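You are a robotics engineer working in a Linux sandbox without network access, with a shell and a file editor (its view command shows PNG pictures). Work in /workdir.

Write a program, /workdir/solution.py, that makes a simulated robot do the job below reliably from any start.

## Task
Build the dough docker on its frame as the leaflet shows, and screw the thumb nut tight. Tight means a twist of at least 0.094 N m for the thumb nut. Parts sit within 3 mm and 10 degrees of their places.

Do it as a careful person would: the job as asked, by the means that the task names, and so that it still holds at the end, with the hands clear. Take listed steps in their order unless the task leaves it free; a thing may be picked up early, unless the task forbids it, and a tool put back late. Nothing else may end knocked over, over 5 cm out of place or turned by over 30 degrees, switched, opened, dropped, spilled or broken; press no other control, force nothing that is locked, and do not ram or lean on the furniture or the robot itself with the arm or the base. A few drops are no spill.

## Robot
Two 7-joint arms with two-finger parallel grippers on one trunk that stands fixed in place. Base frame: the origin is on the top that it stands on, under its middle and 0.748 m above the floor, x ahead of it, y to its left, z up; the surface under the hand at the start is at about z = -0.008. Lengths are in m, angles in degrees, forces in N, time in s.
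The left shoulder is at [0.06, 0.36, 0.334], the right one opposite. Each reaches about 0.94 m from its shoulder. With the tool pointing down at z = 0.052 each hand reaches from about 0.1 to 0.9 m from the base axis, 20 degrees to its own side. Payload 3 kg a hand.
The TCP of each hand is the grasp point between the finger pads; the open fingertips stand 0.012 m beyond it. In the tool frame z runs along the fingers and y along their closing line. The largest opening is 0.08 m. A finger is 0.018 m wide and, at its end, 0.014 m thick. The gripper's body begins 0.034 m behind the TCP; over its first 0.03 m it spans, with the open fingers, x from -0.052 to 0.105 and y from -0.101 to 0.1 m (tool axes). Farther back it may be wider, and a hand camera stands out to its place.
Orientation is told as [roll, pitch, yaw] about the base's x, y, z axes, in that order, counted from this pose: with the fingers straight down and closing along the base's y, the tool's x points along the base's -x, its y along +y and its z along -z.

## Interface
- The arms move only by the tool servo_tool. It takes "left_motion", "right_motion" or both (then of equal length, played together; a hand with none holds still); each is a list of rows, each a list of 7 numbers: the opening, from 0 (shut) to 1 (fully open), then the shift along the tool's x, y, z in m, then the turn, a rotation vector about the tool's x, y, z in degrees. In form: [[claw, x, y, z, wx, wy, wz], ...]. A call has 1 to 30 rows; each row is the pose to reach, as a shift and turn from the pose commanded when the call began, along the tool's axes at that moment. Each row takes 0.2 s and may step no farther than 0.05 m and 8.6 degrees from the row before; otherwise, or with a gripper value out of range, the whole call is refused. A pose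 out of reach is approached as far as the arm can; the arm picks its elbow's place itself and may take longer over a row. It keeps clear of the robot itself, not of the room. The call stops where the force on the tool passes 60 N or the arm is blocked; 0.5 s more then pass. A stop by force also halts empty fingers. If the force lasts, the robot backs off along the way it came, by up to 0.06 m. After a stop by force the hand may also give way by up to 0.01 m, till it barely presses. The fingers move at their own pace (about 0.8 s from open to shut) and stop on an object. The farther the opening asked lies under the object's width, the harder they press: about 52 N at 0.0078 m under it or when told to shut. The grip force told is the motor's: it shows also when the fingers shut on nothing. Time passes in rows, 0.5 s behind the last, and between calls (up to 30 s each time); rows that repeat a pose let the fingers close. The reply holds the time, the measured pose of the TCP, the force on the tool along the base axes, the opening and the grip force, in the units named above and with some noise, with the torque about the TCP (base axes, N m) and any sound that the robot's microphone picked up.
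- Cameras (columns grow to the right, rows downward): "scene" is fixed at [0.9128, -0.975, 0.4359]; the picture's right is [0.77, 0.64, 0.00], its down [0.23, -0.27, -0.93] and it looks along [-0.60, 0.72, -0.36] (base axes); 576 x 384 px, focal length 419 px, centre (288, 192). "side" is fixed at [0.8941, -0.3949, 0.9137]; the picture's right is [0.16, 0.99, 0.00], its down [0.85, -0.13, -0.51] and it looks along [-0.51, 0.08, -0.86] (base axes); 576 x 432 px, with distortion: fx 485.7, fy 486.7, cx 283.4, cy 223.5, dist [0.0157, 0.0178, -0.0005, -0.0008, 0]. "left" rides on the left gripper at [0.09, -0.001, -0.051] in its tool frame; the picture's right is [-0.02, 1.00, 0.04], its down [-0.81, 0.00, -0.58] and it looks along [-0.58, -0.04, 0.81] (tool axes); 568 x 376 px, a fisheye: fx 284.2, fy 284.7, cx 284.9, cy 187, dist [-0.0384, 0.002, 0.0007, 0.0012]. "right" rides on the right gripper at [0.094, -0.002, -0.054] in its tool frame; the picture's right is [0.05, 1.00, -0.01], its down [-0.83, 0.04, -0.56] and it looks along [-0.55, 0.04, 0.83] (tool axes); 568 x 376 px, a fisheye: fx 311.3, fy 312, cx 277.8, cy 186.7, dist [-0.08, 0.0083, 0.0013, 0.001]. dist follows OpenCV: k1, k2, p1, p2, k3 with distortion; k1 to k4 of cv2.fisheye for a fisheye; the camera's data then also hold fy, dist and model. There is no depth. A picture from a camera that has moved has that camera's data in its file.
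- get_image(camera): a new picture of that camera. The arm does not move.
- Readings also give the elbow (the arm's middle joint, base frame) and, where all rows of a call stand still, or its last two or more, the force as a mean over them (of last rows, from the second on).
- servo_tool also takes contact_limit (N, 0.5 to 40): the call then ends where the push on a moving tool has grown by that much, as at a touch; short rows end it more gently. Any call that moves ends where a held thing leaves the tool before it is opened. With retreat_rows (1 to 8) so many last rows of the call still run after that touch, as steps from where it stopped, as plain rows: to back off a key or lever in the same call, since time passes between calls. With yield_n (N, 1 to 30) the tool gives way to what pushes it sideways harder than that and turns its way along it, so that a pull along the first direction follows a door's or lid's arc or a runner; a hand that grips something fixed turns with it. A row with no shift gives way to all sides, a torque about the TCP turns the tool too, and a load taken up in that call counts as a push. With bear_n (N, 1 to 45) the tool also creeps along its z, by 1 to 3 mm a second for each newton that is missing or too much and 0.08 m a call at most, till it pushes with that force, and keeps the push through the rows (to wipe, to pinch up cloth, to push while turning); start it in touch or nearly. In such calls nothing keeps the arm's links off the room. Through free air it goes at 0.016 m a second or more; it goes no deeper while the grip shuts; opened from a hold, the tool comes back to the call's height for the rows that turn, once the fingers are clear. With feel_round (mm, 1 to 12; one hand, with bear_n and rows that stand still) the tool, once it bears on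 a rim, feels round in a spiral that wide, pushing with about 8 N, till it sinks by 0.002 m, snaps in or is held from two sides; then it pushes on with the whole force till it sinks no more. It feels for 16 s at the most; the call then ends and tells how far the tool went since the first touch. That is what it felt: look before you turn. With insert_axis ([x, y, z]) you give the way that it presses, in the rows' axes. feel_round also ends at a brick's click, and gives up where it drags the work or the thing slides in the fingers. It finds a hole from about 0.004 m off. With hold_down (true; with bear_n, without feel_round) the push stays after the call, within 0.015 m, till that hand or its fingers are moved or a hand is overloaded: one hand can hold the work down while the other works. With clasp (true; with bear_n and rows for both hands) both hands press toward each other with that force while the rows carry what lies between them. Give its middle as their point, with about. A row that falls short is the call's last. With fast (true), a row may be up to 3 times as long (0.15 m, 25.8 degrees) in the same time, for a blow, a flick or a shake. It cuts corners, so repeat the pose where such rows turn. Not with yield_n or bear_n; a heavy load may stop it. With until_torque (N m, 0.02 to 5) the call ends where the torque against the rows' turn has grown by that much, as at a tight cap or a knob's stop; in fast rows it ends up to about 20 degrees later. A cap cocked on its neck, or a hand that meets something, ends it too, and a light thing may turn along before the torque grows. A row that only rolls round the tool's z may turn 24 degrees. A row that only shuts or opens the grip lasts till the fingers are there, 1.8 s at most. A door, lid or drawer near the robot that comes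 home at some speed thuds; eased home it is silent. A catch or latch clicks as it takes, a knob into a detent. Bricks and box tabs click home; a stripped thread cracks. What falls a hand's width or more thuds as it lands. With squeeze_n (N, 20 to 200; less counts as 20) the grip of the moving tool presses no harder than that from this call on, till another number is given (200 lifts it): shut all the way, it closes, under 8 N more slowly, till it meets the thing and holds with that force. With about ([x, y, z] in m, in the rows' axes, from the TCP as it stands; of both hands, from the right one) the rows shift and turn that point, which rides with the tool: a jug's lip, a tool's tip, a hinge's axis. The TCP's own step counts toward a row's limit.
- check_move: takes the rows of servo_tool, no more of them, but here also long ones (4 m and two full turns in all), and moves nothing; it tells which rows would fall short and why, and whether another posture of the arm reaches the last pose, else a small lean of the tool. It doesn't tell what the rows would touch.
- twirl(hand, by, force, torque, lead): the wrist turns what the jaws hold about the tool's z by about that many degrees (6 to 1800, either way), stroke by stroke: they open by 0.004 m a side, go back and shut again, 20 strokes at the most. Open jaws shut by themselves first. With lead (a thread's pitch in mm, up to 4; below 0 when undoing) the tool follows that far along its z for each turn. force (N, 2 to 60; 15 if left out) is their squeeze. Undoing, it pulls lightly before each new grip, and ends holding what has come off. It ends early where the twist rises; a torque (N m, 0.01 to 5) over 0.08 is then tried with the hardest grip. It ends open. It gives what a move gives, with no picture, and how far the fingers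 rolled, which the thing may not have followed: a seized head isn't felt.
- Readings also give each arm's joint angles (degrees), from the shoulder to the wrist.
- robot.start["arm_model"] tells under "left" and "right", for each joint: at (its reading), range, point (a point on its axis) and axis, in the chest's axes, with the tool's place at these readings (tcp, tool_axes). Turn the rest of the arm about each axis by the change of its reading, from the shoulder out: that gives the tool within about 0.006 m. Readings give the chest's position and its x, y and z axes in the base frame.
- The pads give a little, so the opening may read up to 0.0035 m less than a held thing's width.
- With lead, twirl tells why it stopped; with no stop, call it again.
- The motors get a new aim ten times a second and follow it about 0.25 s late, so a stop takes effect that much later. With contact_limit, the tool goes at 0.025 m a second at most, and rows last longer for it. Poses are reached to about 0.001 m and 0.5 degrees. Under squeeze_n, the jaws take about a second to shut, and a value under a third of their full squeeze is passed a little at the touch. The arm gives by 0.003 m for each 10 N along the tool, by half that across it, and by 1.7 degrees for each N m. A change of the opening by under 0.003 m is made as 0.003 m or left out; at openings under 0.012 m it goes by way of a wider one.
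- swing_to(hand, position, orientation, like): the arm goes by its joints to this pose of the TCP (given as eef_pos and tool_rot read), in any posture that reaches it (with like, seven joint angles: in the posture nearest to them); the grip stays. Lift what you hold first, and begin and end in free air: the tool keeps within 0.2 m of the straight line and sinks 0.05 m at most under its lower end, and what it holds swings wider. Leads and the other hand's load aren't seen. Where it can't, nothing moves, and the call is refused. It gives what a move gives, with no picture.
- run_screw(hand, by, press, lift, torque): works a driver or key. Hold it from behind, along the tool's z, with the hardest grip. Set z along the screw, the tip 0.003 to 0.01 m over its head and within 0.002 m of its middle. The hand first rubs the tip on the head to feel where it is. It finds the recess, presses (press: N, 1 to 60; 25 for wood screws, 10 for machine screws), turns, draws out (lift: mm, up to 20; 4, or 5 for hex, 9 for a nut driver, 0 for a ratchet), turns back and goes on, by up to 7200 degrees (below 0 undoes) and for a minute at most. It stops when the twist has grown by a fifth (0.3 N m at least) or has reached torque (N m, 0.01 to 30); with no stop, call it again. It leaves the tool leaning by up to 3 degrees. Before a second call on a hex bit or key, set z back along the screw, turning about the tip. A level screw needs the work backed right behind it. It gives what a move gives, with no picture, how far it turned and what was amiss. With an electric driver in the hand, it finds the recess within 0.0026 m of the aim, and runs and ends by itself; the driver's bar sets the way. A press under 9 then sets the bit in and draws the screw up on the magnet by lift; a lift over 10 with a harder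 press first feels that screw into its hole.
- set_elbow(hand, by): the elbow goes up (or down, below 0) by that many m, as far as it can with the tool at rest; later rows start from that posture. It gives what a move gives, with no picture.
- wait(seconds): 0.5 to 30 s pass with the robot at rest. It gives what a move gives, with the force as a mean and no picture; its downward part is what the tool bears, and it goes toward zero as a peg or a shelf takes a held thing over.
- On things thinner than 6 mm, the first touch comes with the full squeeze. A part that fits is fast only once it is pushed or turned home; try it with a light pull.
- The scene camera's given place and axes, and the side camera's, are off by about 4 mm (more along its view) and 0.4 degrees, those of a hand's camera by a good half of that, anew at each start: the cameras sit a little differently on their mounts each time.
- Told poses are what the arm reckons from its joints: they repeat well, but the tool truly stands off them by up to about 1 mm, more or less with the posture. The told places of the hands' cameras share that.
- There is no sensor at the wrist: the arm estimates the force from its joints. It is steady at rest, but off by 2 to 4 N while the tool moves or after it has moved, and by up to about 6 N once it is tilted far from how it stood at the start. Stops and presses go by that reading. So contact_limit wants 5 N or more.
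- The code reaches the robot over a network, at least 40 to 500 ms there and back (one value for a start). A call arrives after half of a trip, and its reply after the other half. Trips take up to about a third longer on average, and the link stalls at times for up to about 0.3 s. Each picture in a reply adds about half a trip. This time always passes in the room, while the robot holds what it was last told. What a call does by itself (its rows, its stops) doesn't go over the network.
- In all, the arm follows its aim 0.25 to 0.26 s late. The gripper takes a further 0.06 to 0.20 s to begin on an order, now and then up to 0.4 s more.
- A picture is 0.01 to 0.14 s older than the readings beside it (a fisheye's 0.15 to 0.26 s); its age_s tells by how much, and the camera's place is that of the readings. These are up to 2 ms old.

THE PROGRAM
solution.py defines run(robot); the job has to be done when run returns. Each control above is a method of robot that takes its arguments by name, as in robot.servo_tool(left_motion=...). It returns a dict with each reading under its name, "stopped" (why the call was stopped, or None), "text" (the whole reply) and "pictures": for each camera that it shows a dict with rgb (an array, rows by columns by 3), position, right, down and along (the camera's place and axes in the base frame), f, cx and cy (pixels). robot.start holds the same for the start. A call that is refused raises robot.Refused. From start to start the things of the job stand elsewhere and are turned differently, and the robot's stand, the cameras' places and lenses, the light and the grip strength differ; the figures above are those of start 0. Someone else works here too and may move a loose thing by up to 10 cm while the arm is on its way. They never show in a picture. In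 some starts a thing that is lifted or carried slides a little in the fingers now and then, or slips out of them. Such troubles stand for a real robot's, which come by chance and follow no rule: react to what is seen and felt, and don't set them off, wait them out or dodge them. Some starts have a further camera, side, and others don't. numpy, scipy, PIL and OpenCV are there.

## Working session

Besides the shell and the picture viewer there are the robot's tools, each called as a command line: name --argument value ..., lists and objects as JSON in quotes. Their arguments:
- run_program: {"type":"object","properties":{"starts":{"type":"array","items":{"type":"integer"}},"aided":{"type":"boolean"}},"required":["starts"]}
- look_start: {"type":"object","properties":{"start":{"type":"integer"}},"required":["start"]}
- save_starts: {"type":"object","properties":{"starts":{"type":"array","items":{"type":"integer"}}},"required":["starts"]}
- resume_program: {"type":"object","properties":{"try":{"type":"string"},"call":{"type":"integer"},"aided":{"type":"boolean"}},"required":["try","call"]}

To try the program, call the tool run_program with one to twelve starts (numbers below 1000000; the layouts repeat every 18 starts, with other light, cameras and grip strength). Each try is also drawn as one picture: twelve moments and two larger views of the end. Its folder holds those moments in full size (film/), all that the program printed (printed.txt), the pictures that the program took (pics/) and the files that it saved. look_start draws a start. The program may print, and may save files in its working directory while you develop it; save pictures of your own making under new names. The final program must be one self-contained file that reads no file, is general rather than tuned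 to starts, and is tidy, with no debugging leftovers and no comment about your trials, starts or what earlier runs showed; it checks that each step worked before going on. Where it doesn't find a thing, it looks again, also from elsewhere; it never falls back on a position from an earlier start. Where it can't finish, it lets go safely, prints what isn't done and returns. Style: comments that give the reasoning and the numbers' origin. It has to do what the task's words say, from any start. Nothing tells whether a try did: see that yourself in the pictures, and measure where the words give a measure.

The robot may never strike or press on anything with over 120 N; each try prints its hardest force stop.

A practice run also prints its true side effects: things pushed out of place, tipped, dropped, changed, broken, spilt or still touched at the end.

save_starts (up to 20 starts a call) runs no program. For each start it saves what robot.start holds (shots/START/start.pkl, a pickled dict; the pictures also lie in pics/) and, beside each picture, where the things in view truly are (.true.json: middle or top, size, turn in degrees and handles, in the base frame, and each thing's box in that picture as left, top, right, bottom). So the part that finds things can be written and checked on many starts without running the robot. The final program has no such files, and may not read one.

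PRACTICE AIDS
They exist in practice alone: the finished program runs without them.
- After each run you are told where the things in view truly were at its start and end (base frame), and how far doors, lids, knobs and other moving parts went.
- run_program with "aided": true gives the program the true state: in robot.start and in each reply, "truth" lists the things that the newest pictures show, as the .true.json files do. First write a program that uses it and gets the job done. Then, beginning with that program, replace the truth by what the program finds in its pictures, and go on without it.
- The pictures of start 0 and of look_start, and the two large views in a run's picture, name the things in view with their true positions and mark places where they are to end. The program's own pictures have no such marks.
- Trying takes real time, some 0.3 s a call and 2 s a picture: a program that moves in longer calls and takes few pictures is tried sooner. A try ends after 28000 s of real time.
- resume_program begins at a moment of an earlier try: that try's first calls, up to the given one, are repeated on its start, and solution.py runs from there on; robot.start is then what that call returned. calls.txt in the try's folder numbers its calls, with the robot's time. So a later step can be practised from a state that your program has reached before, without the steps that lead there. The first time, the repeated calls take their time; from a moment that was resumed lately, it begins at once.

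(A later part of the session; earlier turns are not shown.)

resume_program --try "022_start134" --call 365 --aided true

```text
start 134: the program ran to its end; ended at 686 s after 17 calls; force stops 7, the hardest at 145 N; side effects: the hand isn't clear of pricker spacer; picture: runs/023_start134/film.png
truly, at the start (base frame, m): end bush middle [0.432, 0.37, 0.001], turned -96.0 degrees; spiked disc middle [0.765, 0.302, 0.003], turned 68.0 degrees; spacer middle [0.209, 0.026, 0.002], turned 125.0 degrees; spiked disc middle [0.657, 0.245, 0.003], turned -48.0 degrees; spacer middle [0.577, 0.323, 0.002], turned 161.0 degrees; spiked disc middle [0.467, 0.054, 0.003], turned 168.0 degrees; spacer middle [0.314, 0.017, 0.002], turned -97.0 degrees; spiked disc middle [0.184, 0.178, 0.003], turned 65.0 degrees; spacer middle [0.018, 0.144, 0.002], turned 124.0 degrees; spiked disc middle [0.409, 0.004, 0.003], turned 139.0 degrees; spacer middle [0.332, -0.035, 0.002], turned 68.0 degrees; spiked disc middle [0.466, 0.45, 0.003], turned 38.0 degrees; end bush middle [0.263, 0.038, 0.001], turned -10.0 degrees; thumb nut middle [0.378, 0.263, 0.008], turned -163.0 degrees; leaflet middle [0.632, -0.068, 0.131], turned -139.0 degrees; docker frame middle [0.363, 0.125, 0.086], turned -141.0 degrees
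truly, at the end (base frame, m): end bush middle [0.435, 0.182, 0.033], turned -106.0 degrees; spiked disc middle [0.765, 0.302, 0.003], turned 68.0 degrees; spacer middle [0.435, 0.18, 0.11], turned 149.0 degrees; spiked disc middle [0.435, 0.181, 0.08], turned -51.0 degrees; spacer middle [0.435, 0.181, 0.051], turned 154.0 degrees; spiked disc middle [0.435, 0.181, 0.042], turned -170.0 degrees; spacer middle [0.435, 0.181, 0.071], turned 73.0 degrees; spiked disc middle [0.435, 0.181, 0.1], turned 69.0 degrees; spacer middle [0.018, 0.144, 0.002], turned 124.0 degrees; spiked disc middle [0.435, 0.181, 0.061], turned -113.0 degrees; spacer middle [0.435, 0.181, 0.09], turned 112.0 degrees; spiked disc middle [0.435, 0.18, 0.119], turned 38.0 degrees; end bush middle [0.263, 0.038, 0.001], turned -10.0 degrees; thumb nut middle [0.378, 0.263, 0.008], turned -163.0 degrees; docker frame middle [0.363, 0.125, 0.086], turned -142.0 degrees
[0.0182, 0.1443, 0.0167] [-1.0, 1.2, -0.8]
14 14 [0.018, 0.1444, 0.0119] [-0.8, 1.4, -2.6] [-0.13, 0.08, -0.09] 120 stopped in row 9 (left hand): the force on the tool passed i
3 -5 [0.0182, 0.1445, 0.0166] [-0.9, -0.1, -2.8] [-0.05, -0.1, 0.07] 118 
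14 14 [0.0187, 0.1448, 0.0119] [-1.3, 0.6, 0.1] [-0.01, -0.19, 0.12] 120 stopped in row 8 (left hand): the force on the tool passed i
3 -5 [0.0188, 0.1445, 0.0164] [-0.3, 1.0, 0.5] [-0.11, -0.06, 0.08] 118 
14 14 [0.0191, 0.1449, 0.0118] [-0.7, 0.6, -0.2] [0.03, -0.12, 0.03] 120 stopped in row 8 (left hand): the force on the tool passed i
3 -5 [0.0193, 0.1446, 0.0163] [-2.0, 1.5, 0.3] [-0.12, -0.37, -0.23] 118 
14 14 [0.0196, 0.1451, 0.0118] [-1.5, 1.1, 0.0] [-0.23, -0.06, -0.05] 120 stopped in row 7 (left hand): the force on the tool passed i
3 -5 [0.0196, 0.1448, 0.0164] [-0.3, 2.4, -0.3] [-0.32, 0.03, 0.04] 118 
2 1 [0.0196, 0.1448, 0.0155] [-1.1, 1.9, 0.2] [-0.22, -0.09, 0.04] 119 
2 1 [0.0198, 0.1448, 0.0141] [-1.7, 1.9, 0.2] [-0.2, -0.19, 0.02] 119 
2 1 [0.0197, 0.1448, 0.0134] [-0.6, 1.7, 0.7] [-0.2, -0.02, 0.1] 120 
2 1 [0.0197, 0.1449, 0.0123] [-1.3, 0.8, 0.7] [-0.14, -0.14, 0.04] 120 
2 1 [0.0195, 0.1447, 0.0117] [-1.5, 0.6, 0.1] [-0.09, -0.15, -0.04] 120 
2 1 [0.0197, 0.1445, 0.0117] [-0.9, 2.3, -0.6] [-0.18, -0.06, 0.04] 120 stopped in row 2 (left hand): the force on the tool passed i
2 1 [0.0196, 0.1444, 0.0119] [-1.0, 1.2, -0.7] [-0.11, -0.09, -0.12] 120 stopped in row 2 (left hand): the force on the tool passed i
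2 1 [0.0196, 0.1444, 0.0118] [0.4, 0.4, -3.0] [0.08, 0.18, -0.01] 120 stopped in row 2 (left hand): the force on the tool passed i
```

```bash
cd /workdir/dev; ls; wc -l src/*.py; cat src/80_job.py
```

```text
a0.txt
a1.txt
base.py
build.py
cam.py
close.py
dbg.py
e1.py
e2.py
e3.py
e4.py
ed.py
f1.py
f2.py
f3.py
f4.py
fk.py
lint.py
mont.py
padfit.py
rec.py
rect.py
show.py
sol.py
src
src_bak1
src_bak2
state.py
stats.py
sum.sh
t_find.py
t_fr.py
t_hard.py
t_lag.py
t_lf.py
t_mount.py
t_nogrip.py
t_nut.py
t_nut2.py
t_pads.py
t_parts.py
t_plan.py
t_plan2.py
t_plan3.py
t_plan4.py
t_plan5.py
t_route.py
t_sight.py
t_st.py
t_start.py
t_sweep.py
t_tight.py
t_tip.py
t_tip2.py
t_wall0.py
truth.py
truthroom.py
v1.py
v2.py
v3.py
v4.py
x_elbow.py
x_nut.py
x_nutback.py
x_range.py
x_short.py
x_survey.py
   92 src/10_geometry.py
  144 src/20_views.py
  243 src/40_find.py
   97 src/45_outlines.py
   49 src/47_eye.py
   63 src/50_measure.py
  171 src/60_arm.py
  258 src/70_room.py
  493 src/80_job.py
 1610 total
# ---------------------------------------------------------------------------
# The job
# ---------------------------------------------------------------------------

SQUEEZE = 30        # N: holds any of these light parts, and is kind to the spikes
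TOUCH = 6           # N: just over what the force reading wanders by while the arm moves
LEAD = 1.25         # mm: the pitch of an 8 mm thread
TWIST = 0.3         # N m: the 0.094 asked for, and 0.2 for what the arm's estimate may be off by
# A bore's chamfer takes the axle from 2 mm off. After misses, the aim is varied by this much in turn.
AIMS = 0.0015 * np.array([(0, 0, 0), (0, 0, 0), (1, 0, 0), (-1, 0, 0), (0, 1, 0), (0, -1, 0)])


@dataclass
class Hold:
    """A part in a hand."""
    arm: Arm
    kind: Kind
    foot: np.ndarray    # the middle of its foot, in the tool frame
    pitch: float        # the hand's lean at which the part is level
    askew: bool = False
    seen: np.ndarray = None     # where the camera saw its middle when it was picked up


class Builder:
    def __init__(self, robot):
        self.robot = robot
        self.arms = [Arm(robot, side) for side in ("left", "right")]
        self.room = Room([arm.shoulder for arm in self.arms])
        self.overview = []      # the survey's pictures
        self.held = None
        self.active = None      # the arm that moved last
        self.knocks = self.misses = 0

    # Getting about

    def go(self, arm, *poses, **options):
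        """A move through free air."""
        if arm.move(*poses, **options):
            return
        if self.held and not self.still_held():
            raise Retry(f"the {self.held.kind.name} slipped out of the fingers")
        self.knocks += arm.stopped is not None and "contact_limit" not in options
        if self.knocks > 2:
            raise GiveUp("the arms keep meeting something that the cameras do not show")
        raise Retry(f"the {arm.side} hand did not get through")

    def follow(self, arm, way):
        """Go along a route, in stretches short enough to keep the elbow in its place."""
        if len(way) > 1:
            # Each corner is named twice, since the arm lags its aim and would cut it.
            steps = steps_between([arm.pose, *np.repeat(way[:-1], 2, axis=0)], 0.044, 7.9)
            for stretch in np.array_split(steps, -(-len(steps) // 13)):
                self.go(arm, *stretch)
                if abs(arm.pose[4]) < 1 and arm.pose[2] > self.room.table_z + CARRY - 0.01:
                    arm.straighten()
        self.go(arm, way[-1])

    def park(self, arm):
        """Draw an arm up and in, and turn it as far from the other as the wall allows."""
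        wall, facing = self.room.wall
        for turn in range(60, -91, -15):
            place = at_height(arm.shoulder + 0.3 * heading(np.sign(arm.shoulder[1]) * turn), 0.62)
            if (place - wall) @ heading(facing) < 0.25:
                continue
            for way in islice(routes(self.room, arm, pose_at(place, arm.easy_yaw(place))), 3):
                if arm.can_follow(way):
                    self.follow(arm, way)
                    arm.parked = True
                    return
        raise Retry(f"the {arm.side} arm could not make room")

    def travel(self, arm, goal, then=(), without=None):
        """Take a hand to a pose, if there is a way there and on through the poses in `then`."""
        for way in islice(routes(self.room, arm, goal, without), 3):
            for other in self.arms:
                if other is not arm and not other.parked:
                    self.park(other)
            if arm.can_follow([*way, *then]):
                arm.parked, self.active = False, arm
                self.follow(arm, way)
                return True
        return False

    def axle_yaw(self, arm):
        """The yaw at which an arm works at the axle, or None if that is out of its reach.
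        A disc held between two spikes then has one spike along the handle, as in the leaflet."""
        frame = self.room.frame
        if not 0.27 < level_distance(frame.foot, arm.shoulder) < 0.74:
            return None
        middle = arm.easy_yaw(frame.foot)
        return middle + wrap(frame.yaw + 15 - middle, 30)

    # Looking

    def look_round(self, arm, reach):
        """Pictures to all sides. Nothing is known of the room yet, so the hand only turns on
        the spot. If it begins far out it may be near a wall, but the way in along its own arm
        is free; the nearer in it comes the higher it goes, so that the arm is not folded up."""
        shots = [arm.picture()]
        reach = min(level_distance(arm.tcp, arm.shoulder), reach)
        place = at_height(arm.shoulder + reach * heading(bearing(arm.tcp - arm.shoulder)), 0.79 - reach)
        arm.move(pose_at(place, arm.pose[3]))
        for turn in np.sign(arm.unwound) * np.array([-120, -40, 40, 120]):
            if not arm.move(pose_at(place, arm.easy_yaw(place) + turn)) and arm.stopped:
                break
            arm.straighten()
            shots.append(arm.picture())
        arm.offset = camera_offset(shots[::-1])
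        arm.parked = False
        return [hand_view(*shot, FULL_OPENING, arm.offset) for shot in shots]

    def survey(self, reach):
        """Find the frame, the leaflet, the wall and the parts."""
        room = self.room
        views = [View(self.robot.get_image(camera=name)["pictures"][name])
                 for name in ("scene", "side") if name in self.robot.start["pictures"]]
        for arm in self.arms:
            views += self.look_round(arm, reach)
        self.overview += views
        room.frame = find_frame(self.overview, room.table_z)
        room.leaflet = find_leaflet(self.overview, room.table_z)
        room.wall = find_wall(self.overview, room.table_z, room.leaflet)
        self.arms.sort(key=lambda arm: level_distance(arm.shoulder, room.frame.foot))
        for arm in self.arms:
            # A tightly folded arm throws its elbow out sideways by up to 0.3 m.
            if (arm.shoulder - room.wall[0]) @ heading(room.wall[1]) < 0.5:
                arm.most_folded = 145
        self.study_frame()
        room.note_parts(self.overview)

    def study_frame(self):
        """Pass over the frame with the nearer hand and measure it."""
        room, frame = self.room, self.room.frame
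        arm = self.arms[0]
        views = []
        middle = arm.easy_yaw(frame.foot + 0.1 * heading(frame.yaw))
        for along in (0.21, 0.09, -0.02):
            place = frame.foot + along * heading(frame.yaw) + CARRY * UP
            if self.travel(arm, pose_at(place, middle + wrap(frame.yaw + 90 - middle, 180))):
                views.append(arm.look())
        self.overview += views
        fit = measure_frame(views, frame) if len(views) > 1 else None
        if fit is None or fit.share < 0.25:
            raise Retry("the frame's outline was not seen")
        room.frame = Frame(fit.place, bearing(fit.axes[:, 0]), fit.scale, fit.place + fit.scale * AXLE_TOP * UP)
        room.table_z = fit.place[2]

    def lookouts(self):
        """Spots to look at, from the last hand outward, with the hand's turn for each.
        Every round looks from another side, since the stand may hide a part."""
        room, frame = self.room, self.room.frame
        here = at_height(self.active.tcp, room.table_z)
        spots = placed(lattice(0.09 + span(0.5, 0.25), span(0.5, 0.25), [0]), frame.foot, frame.yaw)
        spots = spots[wood_share(self.overview, room.table_z, spots, 0.1) > 0.2]
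        for turn in (0, 110, -110):
            for spot in [here, *spots[np.argsort(level_distance(spots, here))]]:
                yield spot, turn

    def look_at(self, spot, turn):
        for arm in self.arms:
            yaw = arm.easy_yaw(spot) + turn
            if self.travel(arm, pose_at(spot + (CARRY + 0.03) * UP - 0.08 * heading(yaw), yaw)):
                self.room.note_parts([arm.look()])
                return

    # Picking up and setting down

    def reach(self, part):
        """Bring a hand over a part, and give the grip that it is to take."""
        def handicap(arm, pitch):
            """It costs to set the part down again, to change arms and to use the far one."""
            detour = pitch != 0 or self.axle_yaw(arm) is None
            return 7 * detour + 6 * (arm is not self.active) + 4 * (arm is not self.arms[0])

        choices = [(cost + handicap(arm, pitch), grip) for arm in self.arms for pitch in LEANS
                   for cost, grip in grip_choices(self.room, arm, part, pitch)]
        for grip in islice(best_grips(self.room, part, choices), 40):
            grip.arm.opening = grip.opening
            if self.travel(grip.arm, hover_over(grip.pose), [grip.pose], part):
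                return grip
            part.tried.append(grip)
        raise Retry(f"no hand can get at the {part.kind.name}")

    def touch_down(self, arm, grip, early=0.004):
        """Lower the hand along its fingers till it touches the table, slowly from so far over
        the grip. True if it touched where that was to be expected."""
        if arm.move(pose_at(grip[:3] + early * UP, *grip[3:]), step=0.005, contact_limit=TOUCH + 2):
            arm.move(pose_at(grip[:3] - 0.01 * UP, *grip[3:]), step=0.001, contact_limit=TOUCH)
        return arm.stopped and level_distance(arm.tcp, grip) < 0.003 and -0.007 < arm.tcp[2] - grip[2] < early

    def settle_over(self, part):
        """Reach for a part till it is seen to lie where the grip has it: it may be moved while
        the hand is on its way. Gives the grip, and the camera's place at that last look."""
        room, kind = self.room, part.kind
        for _ in range(5):
            grip = self.reach(part)
            place, spikes = part.place, part.spikes
            view = grip.arm.look()
            room.note_parts([view])
            if part not in room.loose:
                raise Retry(f"the {kind.name} is no longer where it was")
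            fit = measure_part(view, part, room.frame.scale)
            if fit.share < 0.35:
                break
            part.place, part.spikes = fit.place, bearing(fit.axes[:, 0]) if kind is DISC else None
            turned = kind is DISC and (spikes is None or abs(wrap(part.spikes - spikes, 30)) > 3)
            if level_distance(part.place, place) < 0.0015 and not turned:
                grip.pose[:3] += part.place - place
                return grip, view.position
        part.tried.append(grip)
        raise Retry(f"the {kind.name} was not seen clearly")

    def pick(self, part):
        room, kind = self.room, part.kind
        part.failures += 1
        grip, camera = self.settle_over(part)
        part.tried.append(grip)
        arm, pose = grip.arm, grip.pose
        arm.resync()
        if not self.touch_down(arm, pose):
            arm.move(hover_over(pose), step=0.02)
            raise Retry(f"the fingers did not get down beside the {kind.name}")
        # The table's true height here tells how far along the camera's ray the part lies.
        lower = pose[2] - 0.001 - arm.tcp[2]
        ray = part.place + kind.height / 2 * UP - camera
        place = part.place - lower * ray / ray[2]
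        arm.move(pose_at(pose[:3] + place - part.place, *pose[3:]))
        arm.set_fingers(0.0, squeeze_n=SQUEEZE)
        foot = (place - arm.tcp) @ arm.tool * [1, 0, 1]       # the pads have centred it
        self.held = Hold(arm, kind, foot, pose[4])
        if not self.still_held() or pose[4] == 0 and not self.sits_right(arm.look()):
            self.let_go()
            arm.move(hover_over(pose), step=0.02)
            raise Retry(f"the fingers did not close on the {kind.name} as they should")
        room.loose.remove(part)
        room.set_table(place[2])
        self.go(arm, hover_over(pose), step=0.02)

    def still_held(self):
        """Whether the fingers stand at the part's width. The pads give by up to 3.5 mm."""
        kind, scale = self.held.kind, self.room.frame.scale
        return scale * kind.gripped - 0.004 < self.held.arm.width < 2 * scale * kind.radius + 0.002

    def sits_right(self, view):
        """Whether the part in the upright hand shows where it should. From this flat angle the
        camera tells a place only to 3 mm, but a change since the first look to a millimetre."""
        held = self.held
        fit = measure_held(view, held.kind, held.foot, self.room.frame.scale)
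        middle = (fit.place + held.kind.height / 2 * fit.axes[:, 2] - view.tcp) @ view.tool
        if held.seen is None:
            held.seen = middle
        return (fit.share > 0.25 and slope(fit.axes) < 8
                and abs(middle[0] - held.foot[0]) < 0.003 and abs(middle[0] - held.seen[0]) < 0.0012)

    def let_go(self):
        self.held.arm.set_fingers(opening_for(self.held.kind))
        self.held = None

    def free_spots(self, near):
        """Places on the open table from which a part can be taken upright to the axle, nearest first."""
        room, frame = self.room, self.room.frame
        spots = placed(lattice(0.09 + span(0.4, 0.02), span(0.3, 0.02), [0]), frame.foot, frame.yaw)
        centres, radii = room.obstacles()
        # Low things only have to clear the fingers, tall ones the whole hand.
        wanted = radii + np.where(centres[:, 2] + radii < room.table_z + 0.03, 0.05, 0.125)
        good = (cdist(spots[:, :2], centres[:, :2]) > wanted).all(1)
        good &= wood_share(self.overview, room.table_z, spots, 0.06) > 0.75
        good &= np.abs(level_distance(spots, self.arms[0].shoulder) - 0.52) < 0.19
        return spots[good][np.argsort(level_distance(spots[good], near))]

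    def set_down(self):
        """Put the held part on the open table. Gives it as a loose part."""
        room, held, arm = self.room, self.held, self.held.arm
        for spot in self.free_spots(arm.tcp)[:120:3]:
            part = Part(held.kind, spot)
            choices = [(cost, grip) for cost, grip in grip_choices(room, arm, part, held.pitch)
                       if level_distance(grip.pose, spot) < 0.001]
            for grip in islice(best_grips(room, part, choices), 2):
                if not self.travel(arm, hover_over(grip.pose), [grip.pose]):
                    continue
                if self.touch_down(arm, grip.pose, 0.012 if held.askew else 0.005):
                    arm.move(pose_at(arm.tcp + 0.001 * UP, *grip.pose[3:]))
                    part.place = at_height(arm.tcp + arm.tool @ held.foot, room.table_z)
                    self.let_go()
                    room.loose.append(part)
                self.go(arm, hover_over(grip.pose))
                if self.held is None:
                    return part
                break
        raise Retry("there is no room to set a part down")

    # Building

    def look_at_tip(self, arm):
        """Two pictures of the axle's tip. From 45 mm up and 35 mm to either side, the camera
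        sees it past a held part."""
        over = pose_at(self.room.frame.tip + 0.045 * UP, self.axle_yaw(arm))
        first, second = sorted((shifted(over, [0, side * 0.035, 0]) for side in (-1, 1)),
                               key=lambda pose: level_distance(pose, arm.pose))
        if not self.travel(arm, first, [second]):
            raise Retry(f"the {arm.side} hand has no way to the axle")
        views = [arm.look()]
        self.go(arm, second)
        return views + [arm.look()]

    def line_up(self):
        """Bring the held part just over the axle. Gives the pose at which its foot meets the tip."""
        room, frame, held, arm = self.room, self.room.frame, self.held, self.held.arm
        views = self.look_at_tip(arm)
        # One camera cannot tell a part that slid down from one that slid sideways.
        held.askew = not self.sits_right(views[1])
        if held.askew:
            raise Retry(f"the {held.kind.name} has slid in the fingers")
        tip = measure_tip(views, frame, frame.tip[2] - room.stack_top())
        if tip.share < 0.3:
            raise Retry("the axle's tip was not seen")
        frame.tip = tip.place
        meeting = shifted(pose_at(frame.tip, arm.pose[3]), arm.trim + AIMS[self.misses] - held.foot)
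        self.approach(arm, shifted(meeting, -0.006 * AHEAD))
        return meeting

    def approach(self, arm, pose):
        """Across and then down to a pose. Each move takes out the errors of the one before."""
        self.go(arm, pose_at(at_height(pose, arm.pose[2]), pose[3]), step=0.02)
        arm.resync()
        self.go(arm, pose, step=0.005, contact_limit=TOUCH + 2)
        arm.resync()

    def missed(self, arm, meeting):
        """Back off from the axle after a part has landed on its tip. That may have nudged either."""
        self.misses = (self.misses + 1) % len(AIMS)
        self.held.askew = self.misses % 2 == 1
        self.go(arm, pose_at(at_height(arm.pose, meeting[2] + 0.03), arm.pose[3]), step=0.005)
        raise Retry(f"the {self.held.kind.name} did not go onto the axle")

    def thread(self):
        """Put the held part on the axle, as far down as the palm allows, and let it slide home."""
        room, kind, arm = self.room, self.held.kind, self.held.arm
        meeting = self.line_up()
        if not arm.move(shifted(meeting, -0.005 * AHEAD), shifted(meeting, 0.006 * AHEAD),
                        step=0.0012, contact_limit=TOUCH):
            self.missed(arm, meeting)
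        arm.trim, self.misses = arm.trim + AIMS[self.misses], 0
        depth = min(0.038, room.frame.tip[2] - room.stack_top() - 0.001)
        arm.move(shifted(meeting, depth * AHEAD), step=0.004, contact_limit=TOUCH)
        self.let_go()
        self.go(arm, shifted(meeting, -0.03 * AHEAD), step=0.02)
        if not self.note_stacked(arm, kind):
            raise Retry(f"the {kind.name} was not seen on the stack")

    def note_stacked(self, arm, kind):
        """Whether a part of this kind now lies on top of the stack; if so, count it."""
        room = self.room
        if measure_stacked([arm.look()], kind, room.frame, room.stack_top()).share < 0.4:
            if measure_stacked(self.look_at_tip(arm), kind, room.frame, room.stack_top()).share < 0.35:
                return False
        room.stacked.append(kind)
        return True

    def start_nut(self):
        """Set the held nut on the thread and give it its first turns."""
        arm = self.held.arm
        meeting = self.line_up()
        arm.move(shifted(meeting, -0.005 * AHEAD), shifted(meeting, 0.008 * AHEAD), step=0.001, contact_limit=TOUCH)
        # Turned under a light push, it finds the middle: its mouth then lies 2 to 4 mm over the tip.
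        arm.move(pose_at(arm.pose, arm.pose[3] - 40), bear_n=TOUCH + 2)
        arm.resync()
        if not (self.still_held() and 0.0015 < meeting[2] - arm.tcp[2] < 0.007):
            # Should the thread have caught after all, the nut would lift the frame out of its stand.
            arm.move(pose_at(arm.pose, arm.pose[3] + 150))
            self.missed(arm, meeting)
        self.held, self.room.nut_on = None, True
        self.turn_nut(arm)

    def turn_nut(self, arm):
        """Turn the nut on by a few turns and lift the hand off it. True if it took the full twist."""
        reply = arm.note(self.robot.twirl(hand=arm.side, by=1800, force=20, torque=TWIST, lead=LEAD))
        arm.resync()
        arm.opening = opening_for(NUT)
        over = at_height(arm.tcp, self.room.frame.tip[2] + 0.045)
        self.go(arm, pose_at(over, arm.pose[3]), step=0.02)
        self.go(arm, pose_at(over, self.axle_yaw(arm)))
        return "torque asked for" in (reply["stopped"] or "")

    def tighten(self):
        """Turn the nut till it has taken the full twist twice running and is seen at the thread's end."""
        arm, frame = self.active, self.room.frame
        twists = 0
        for _ in range(8):
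            views = self.look_at_tip(arm)
            nut = measure_nut(views, frame)
            if nut.share < 0.3:
                self.room.nut_on = measure_tip(views, frame, THREAD_LENGTH).share < 0.3
                raise Retry("the thumb nut was not seen on the axle")
            frame.tip = at_height(nut.place, frame.tip[2])
            if twists > 1 and frame.tip[2] - nut.place[2] > 0.7 * THREAD_LENGTH:
                self.room.stacked.append(NUT)
                return
            grip = grip_pose(nut.place, arm.pose[3], 0.0)
            self.approach(arm, grip)
            if level_distance(nut.place, frame.foot) > 0.003:
                # Turning has walked the frame along the slot in its stand: draw it back by the nut.
                arm.set_fingers(0.0, squeeze_n=SQUEEZE)
                grip[:2] = frame.foot[:2]
            arm.move(grip, step=0.001, contact_limit=TOUCH)
            twists = twists + 1 if self.turn_nut(arm) else 0
        raise GiveUp("the thumb nut did not come tight")

    def choose(self, kind, lookouts):
        """The part to pick up next. Those beside the axle go first: the stack would shut them in."""
        room = self.room
        while not any(part.kind is kind and part.failures < 3 for part in room.loose):
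            if (lookout := next(lookouts, None)) is None:
                break
            self.look_at(*lookout)
        parts = [part for part in room.loose if part.kind is kind and part.failures < 8
                 or not part.failures and level_distance(part.place, room.frame.foot) < 0.07]
        if not parts:
            raise GiveUp(f"no {kind.name} was found that a hand can pick up")
        return min(parts, key=lambda part: (part.failures, level_distance(part.place, room.frame.foot)))

    def note_lost(self):
        """The held part has slipped out. Over the axle it may have dropped into its place;
        else it is looked for on the table when it is needed."""
        arm, kind = self.held.arm, self.held.kind
        self.let_go()
        if level_distance(arm.tcp, self.room.frame.tip) > 0.03:
            return
        if kind is NUT:
            self.room.nut_on = True
        else:
            self.note_stacked(arm, kind)

    def add(self, kind):
        """One step of the leaflet."""
        room = self.room
        count = len(room.stacked)
        ready = None        # a part that was just set down to be taken anew
        lookouts = self.lookouts()
        for _ in range(40):
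            try:
                if room.nut_on:
                    self.tighten()
                elif self.held is None:
                    self.pick(ready if ready and ready.kind is kind else self.choose(kind, lookouts))
                    lookouts = self.lookouts()
                elif not self.still_held():
                    self.note_lost()
                elif (self.held.kind is not kind or self.held.pitch or self.held.askew
                      or self.axle_yaw(self.held.arm) is None):
                    ready = self.set_down()
                elif kind is NUT:
                    self.start_nut()
                else:
                    self.thread()
            except (Retry, self.robot.Refused) as why:
                print(f"Trying again: {why}.")
                ready = None
            if len(room.stacked) > count:
                return
        raise GiveUp(f"the next {kind.name} could not be fitted")

    def build(self):
        for reach in (0.38, 0.33, 0.28):
            try:
                self.survey(reach)
                break
            except (Retry, self.robot.Refused) as why:
                print(f"Looking again: {why}.")
        else:
            raise GiveUp("the kit was not found")
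        for kind in STACK + [NUT]:
            self.add(kind)

    def stand_back(self):
        """Put down whatever is still in a hand, and take the hand clear of the work."""
        with suppress(Retry, GiveUp, self.robot.Refused):
            if self.held and self.still_held():
                self.set_down()
        with suppress(Retry, GiveUp, self.robot.Refused):
            if self.active:
                self.park(self.active)


def run(robot):
    builder = Builder(robot)
    try:
        builder.build()
        print("Done: all parts are on the axle, and the thumb nut is tight.")
    except GiveUp as why:
        missing = (STACK + [NUT])[len(builder.room.stacked):]
        print(f"Not done: {why}. Still to be fitted: {', '.join(kind.name for kind in missing)}.")
    builder.stand_back()
```

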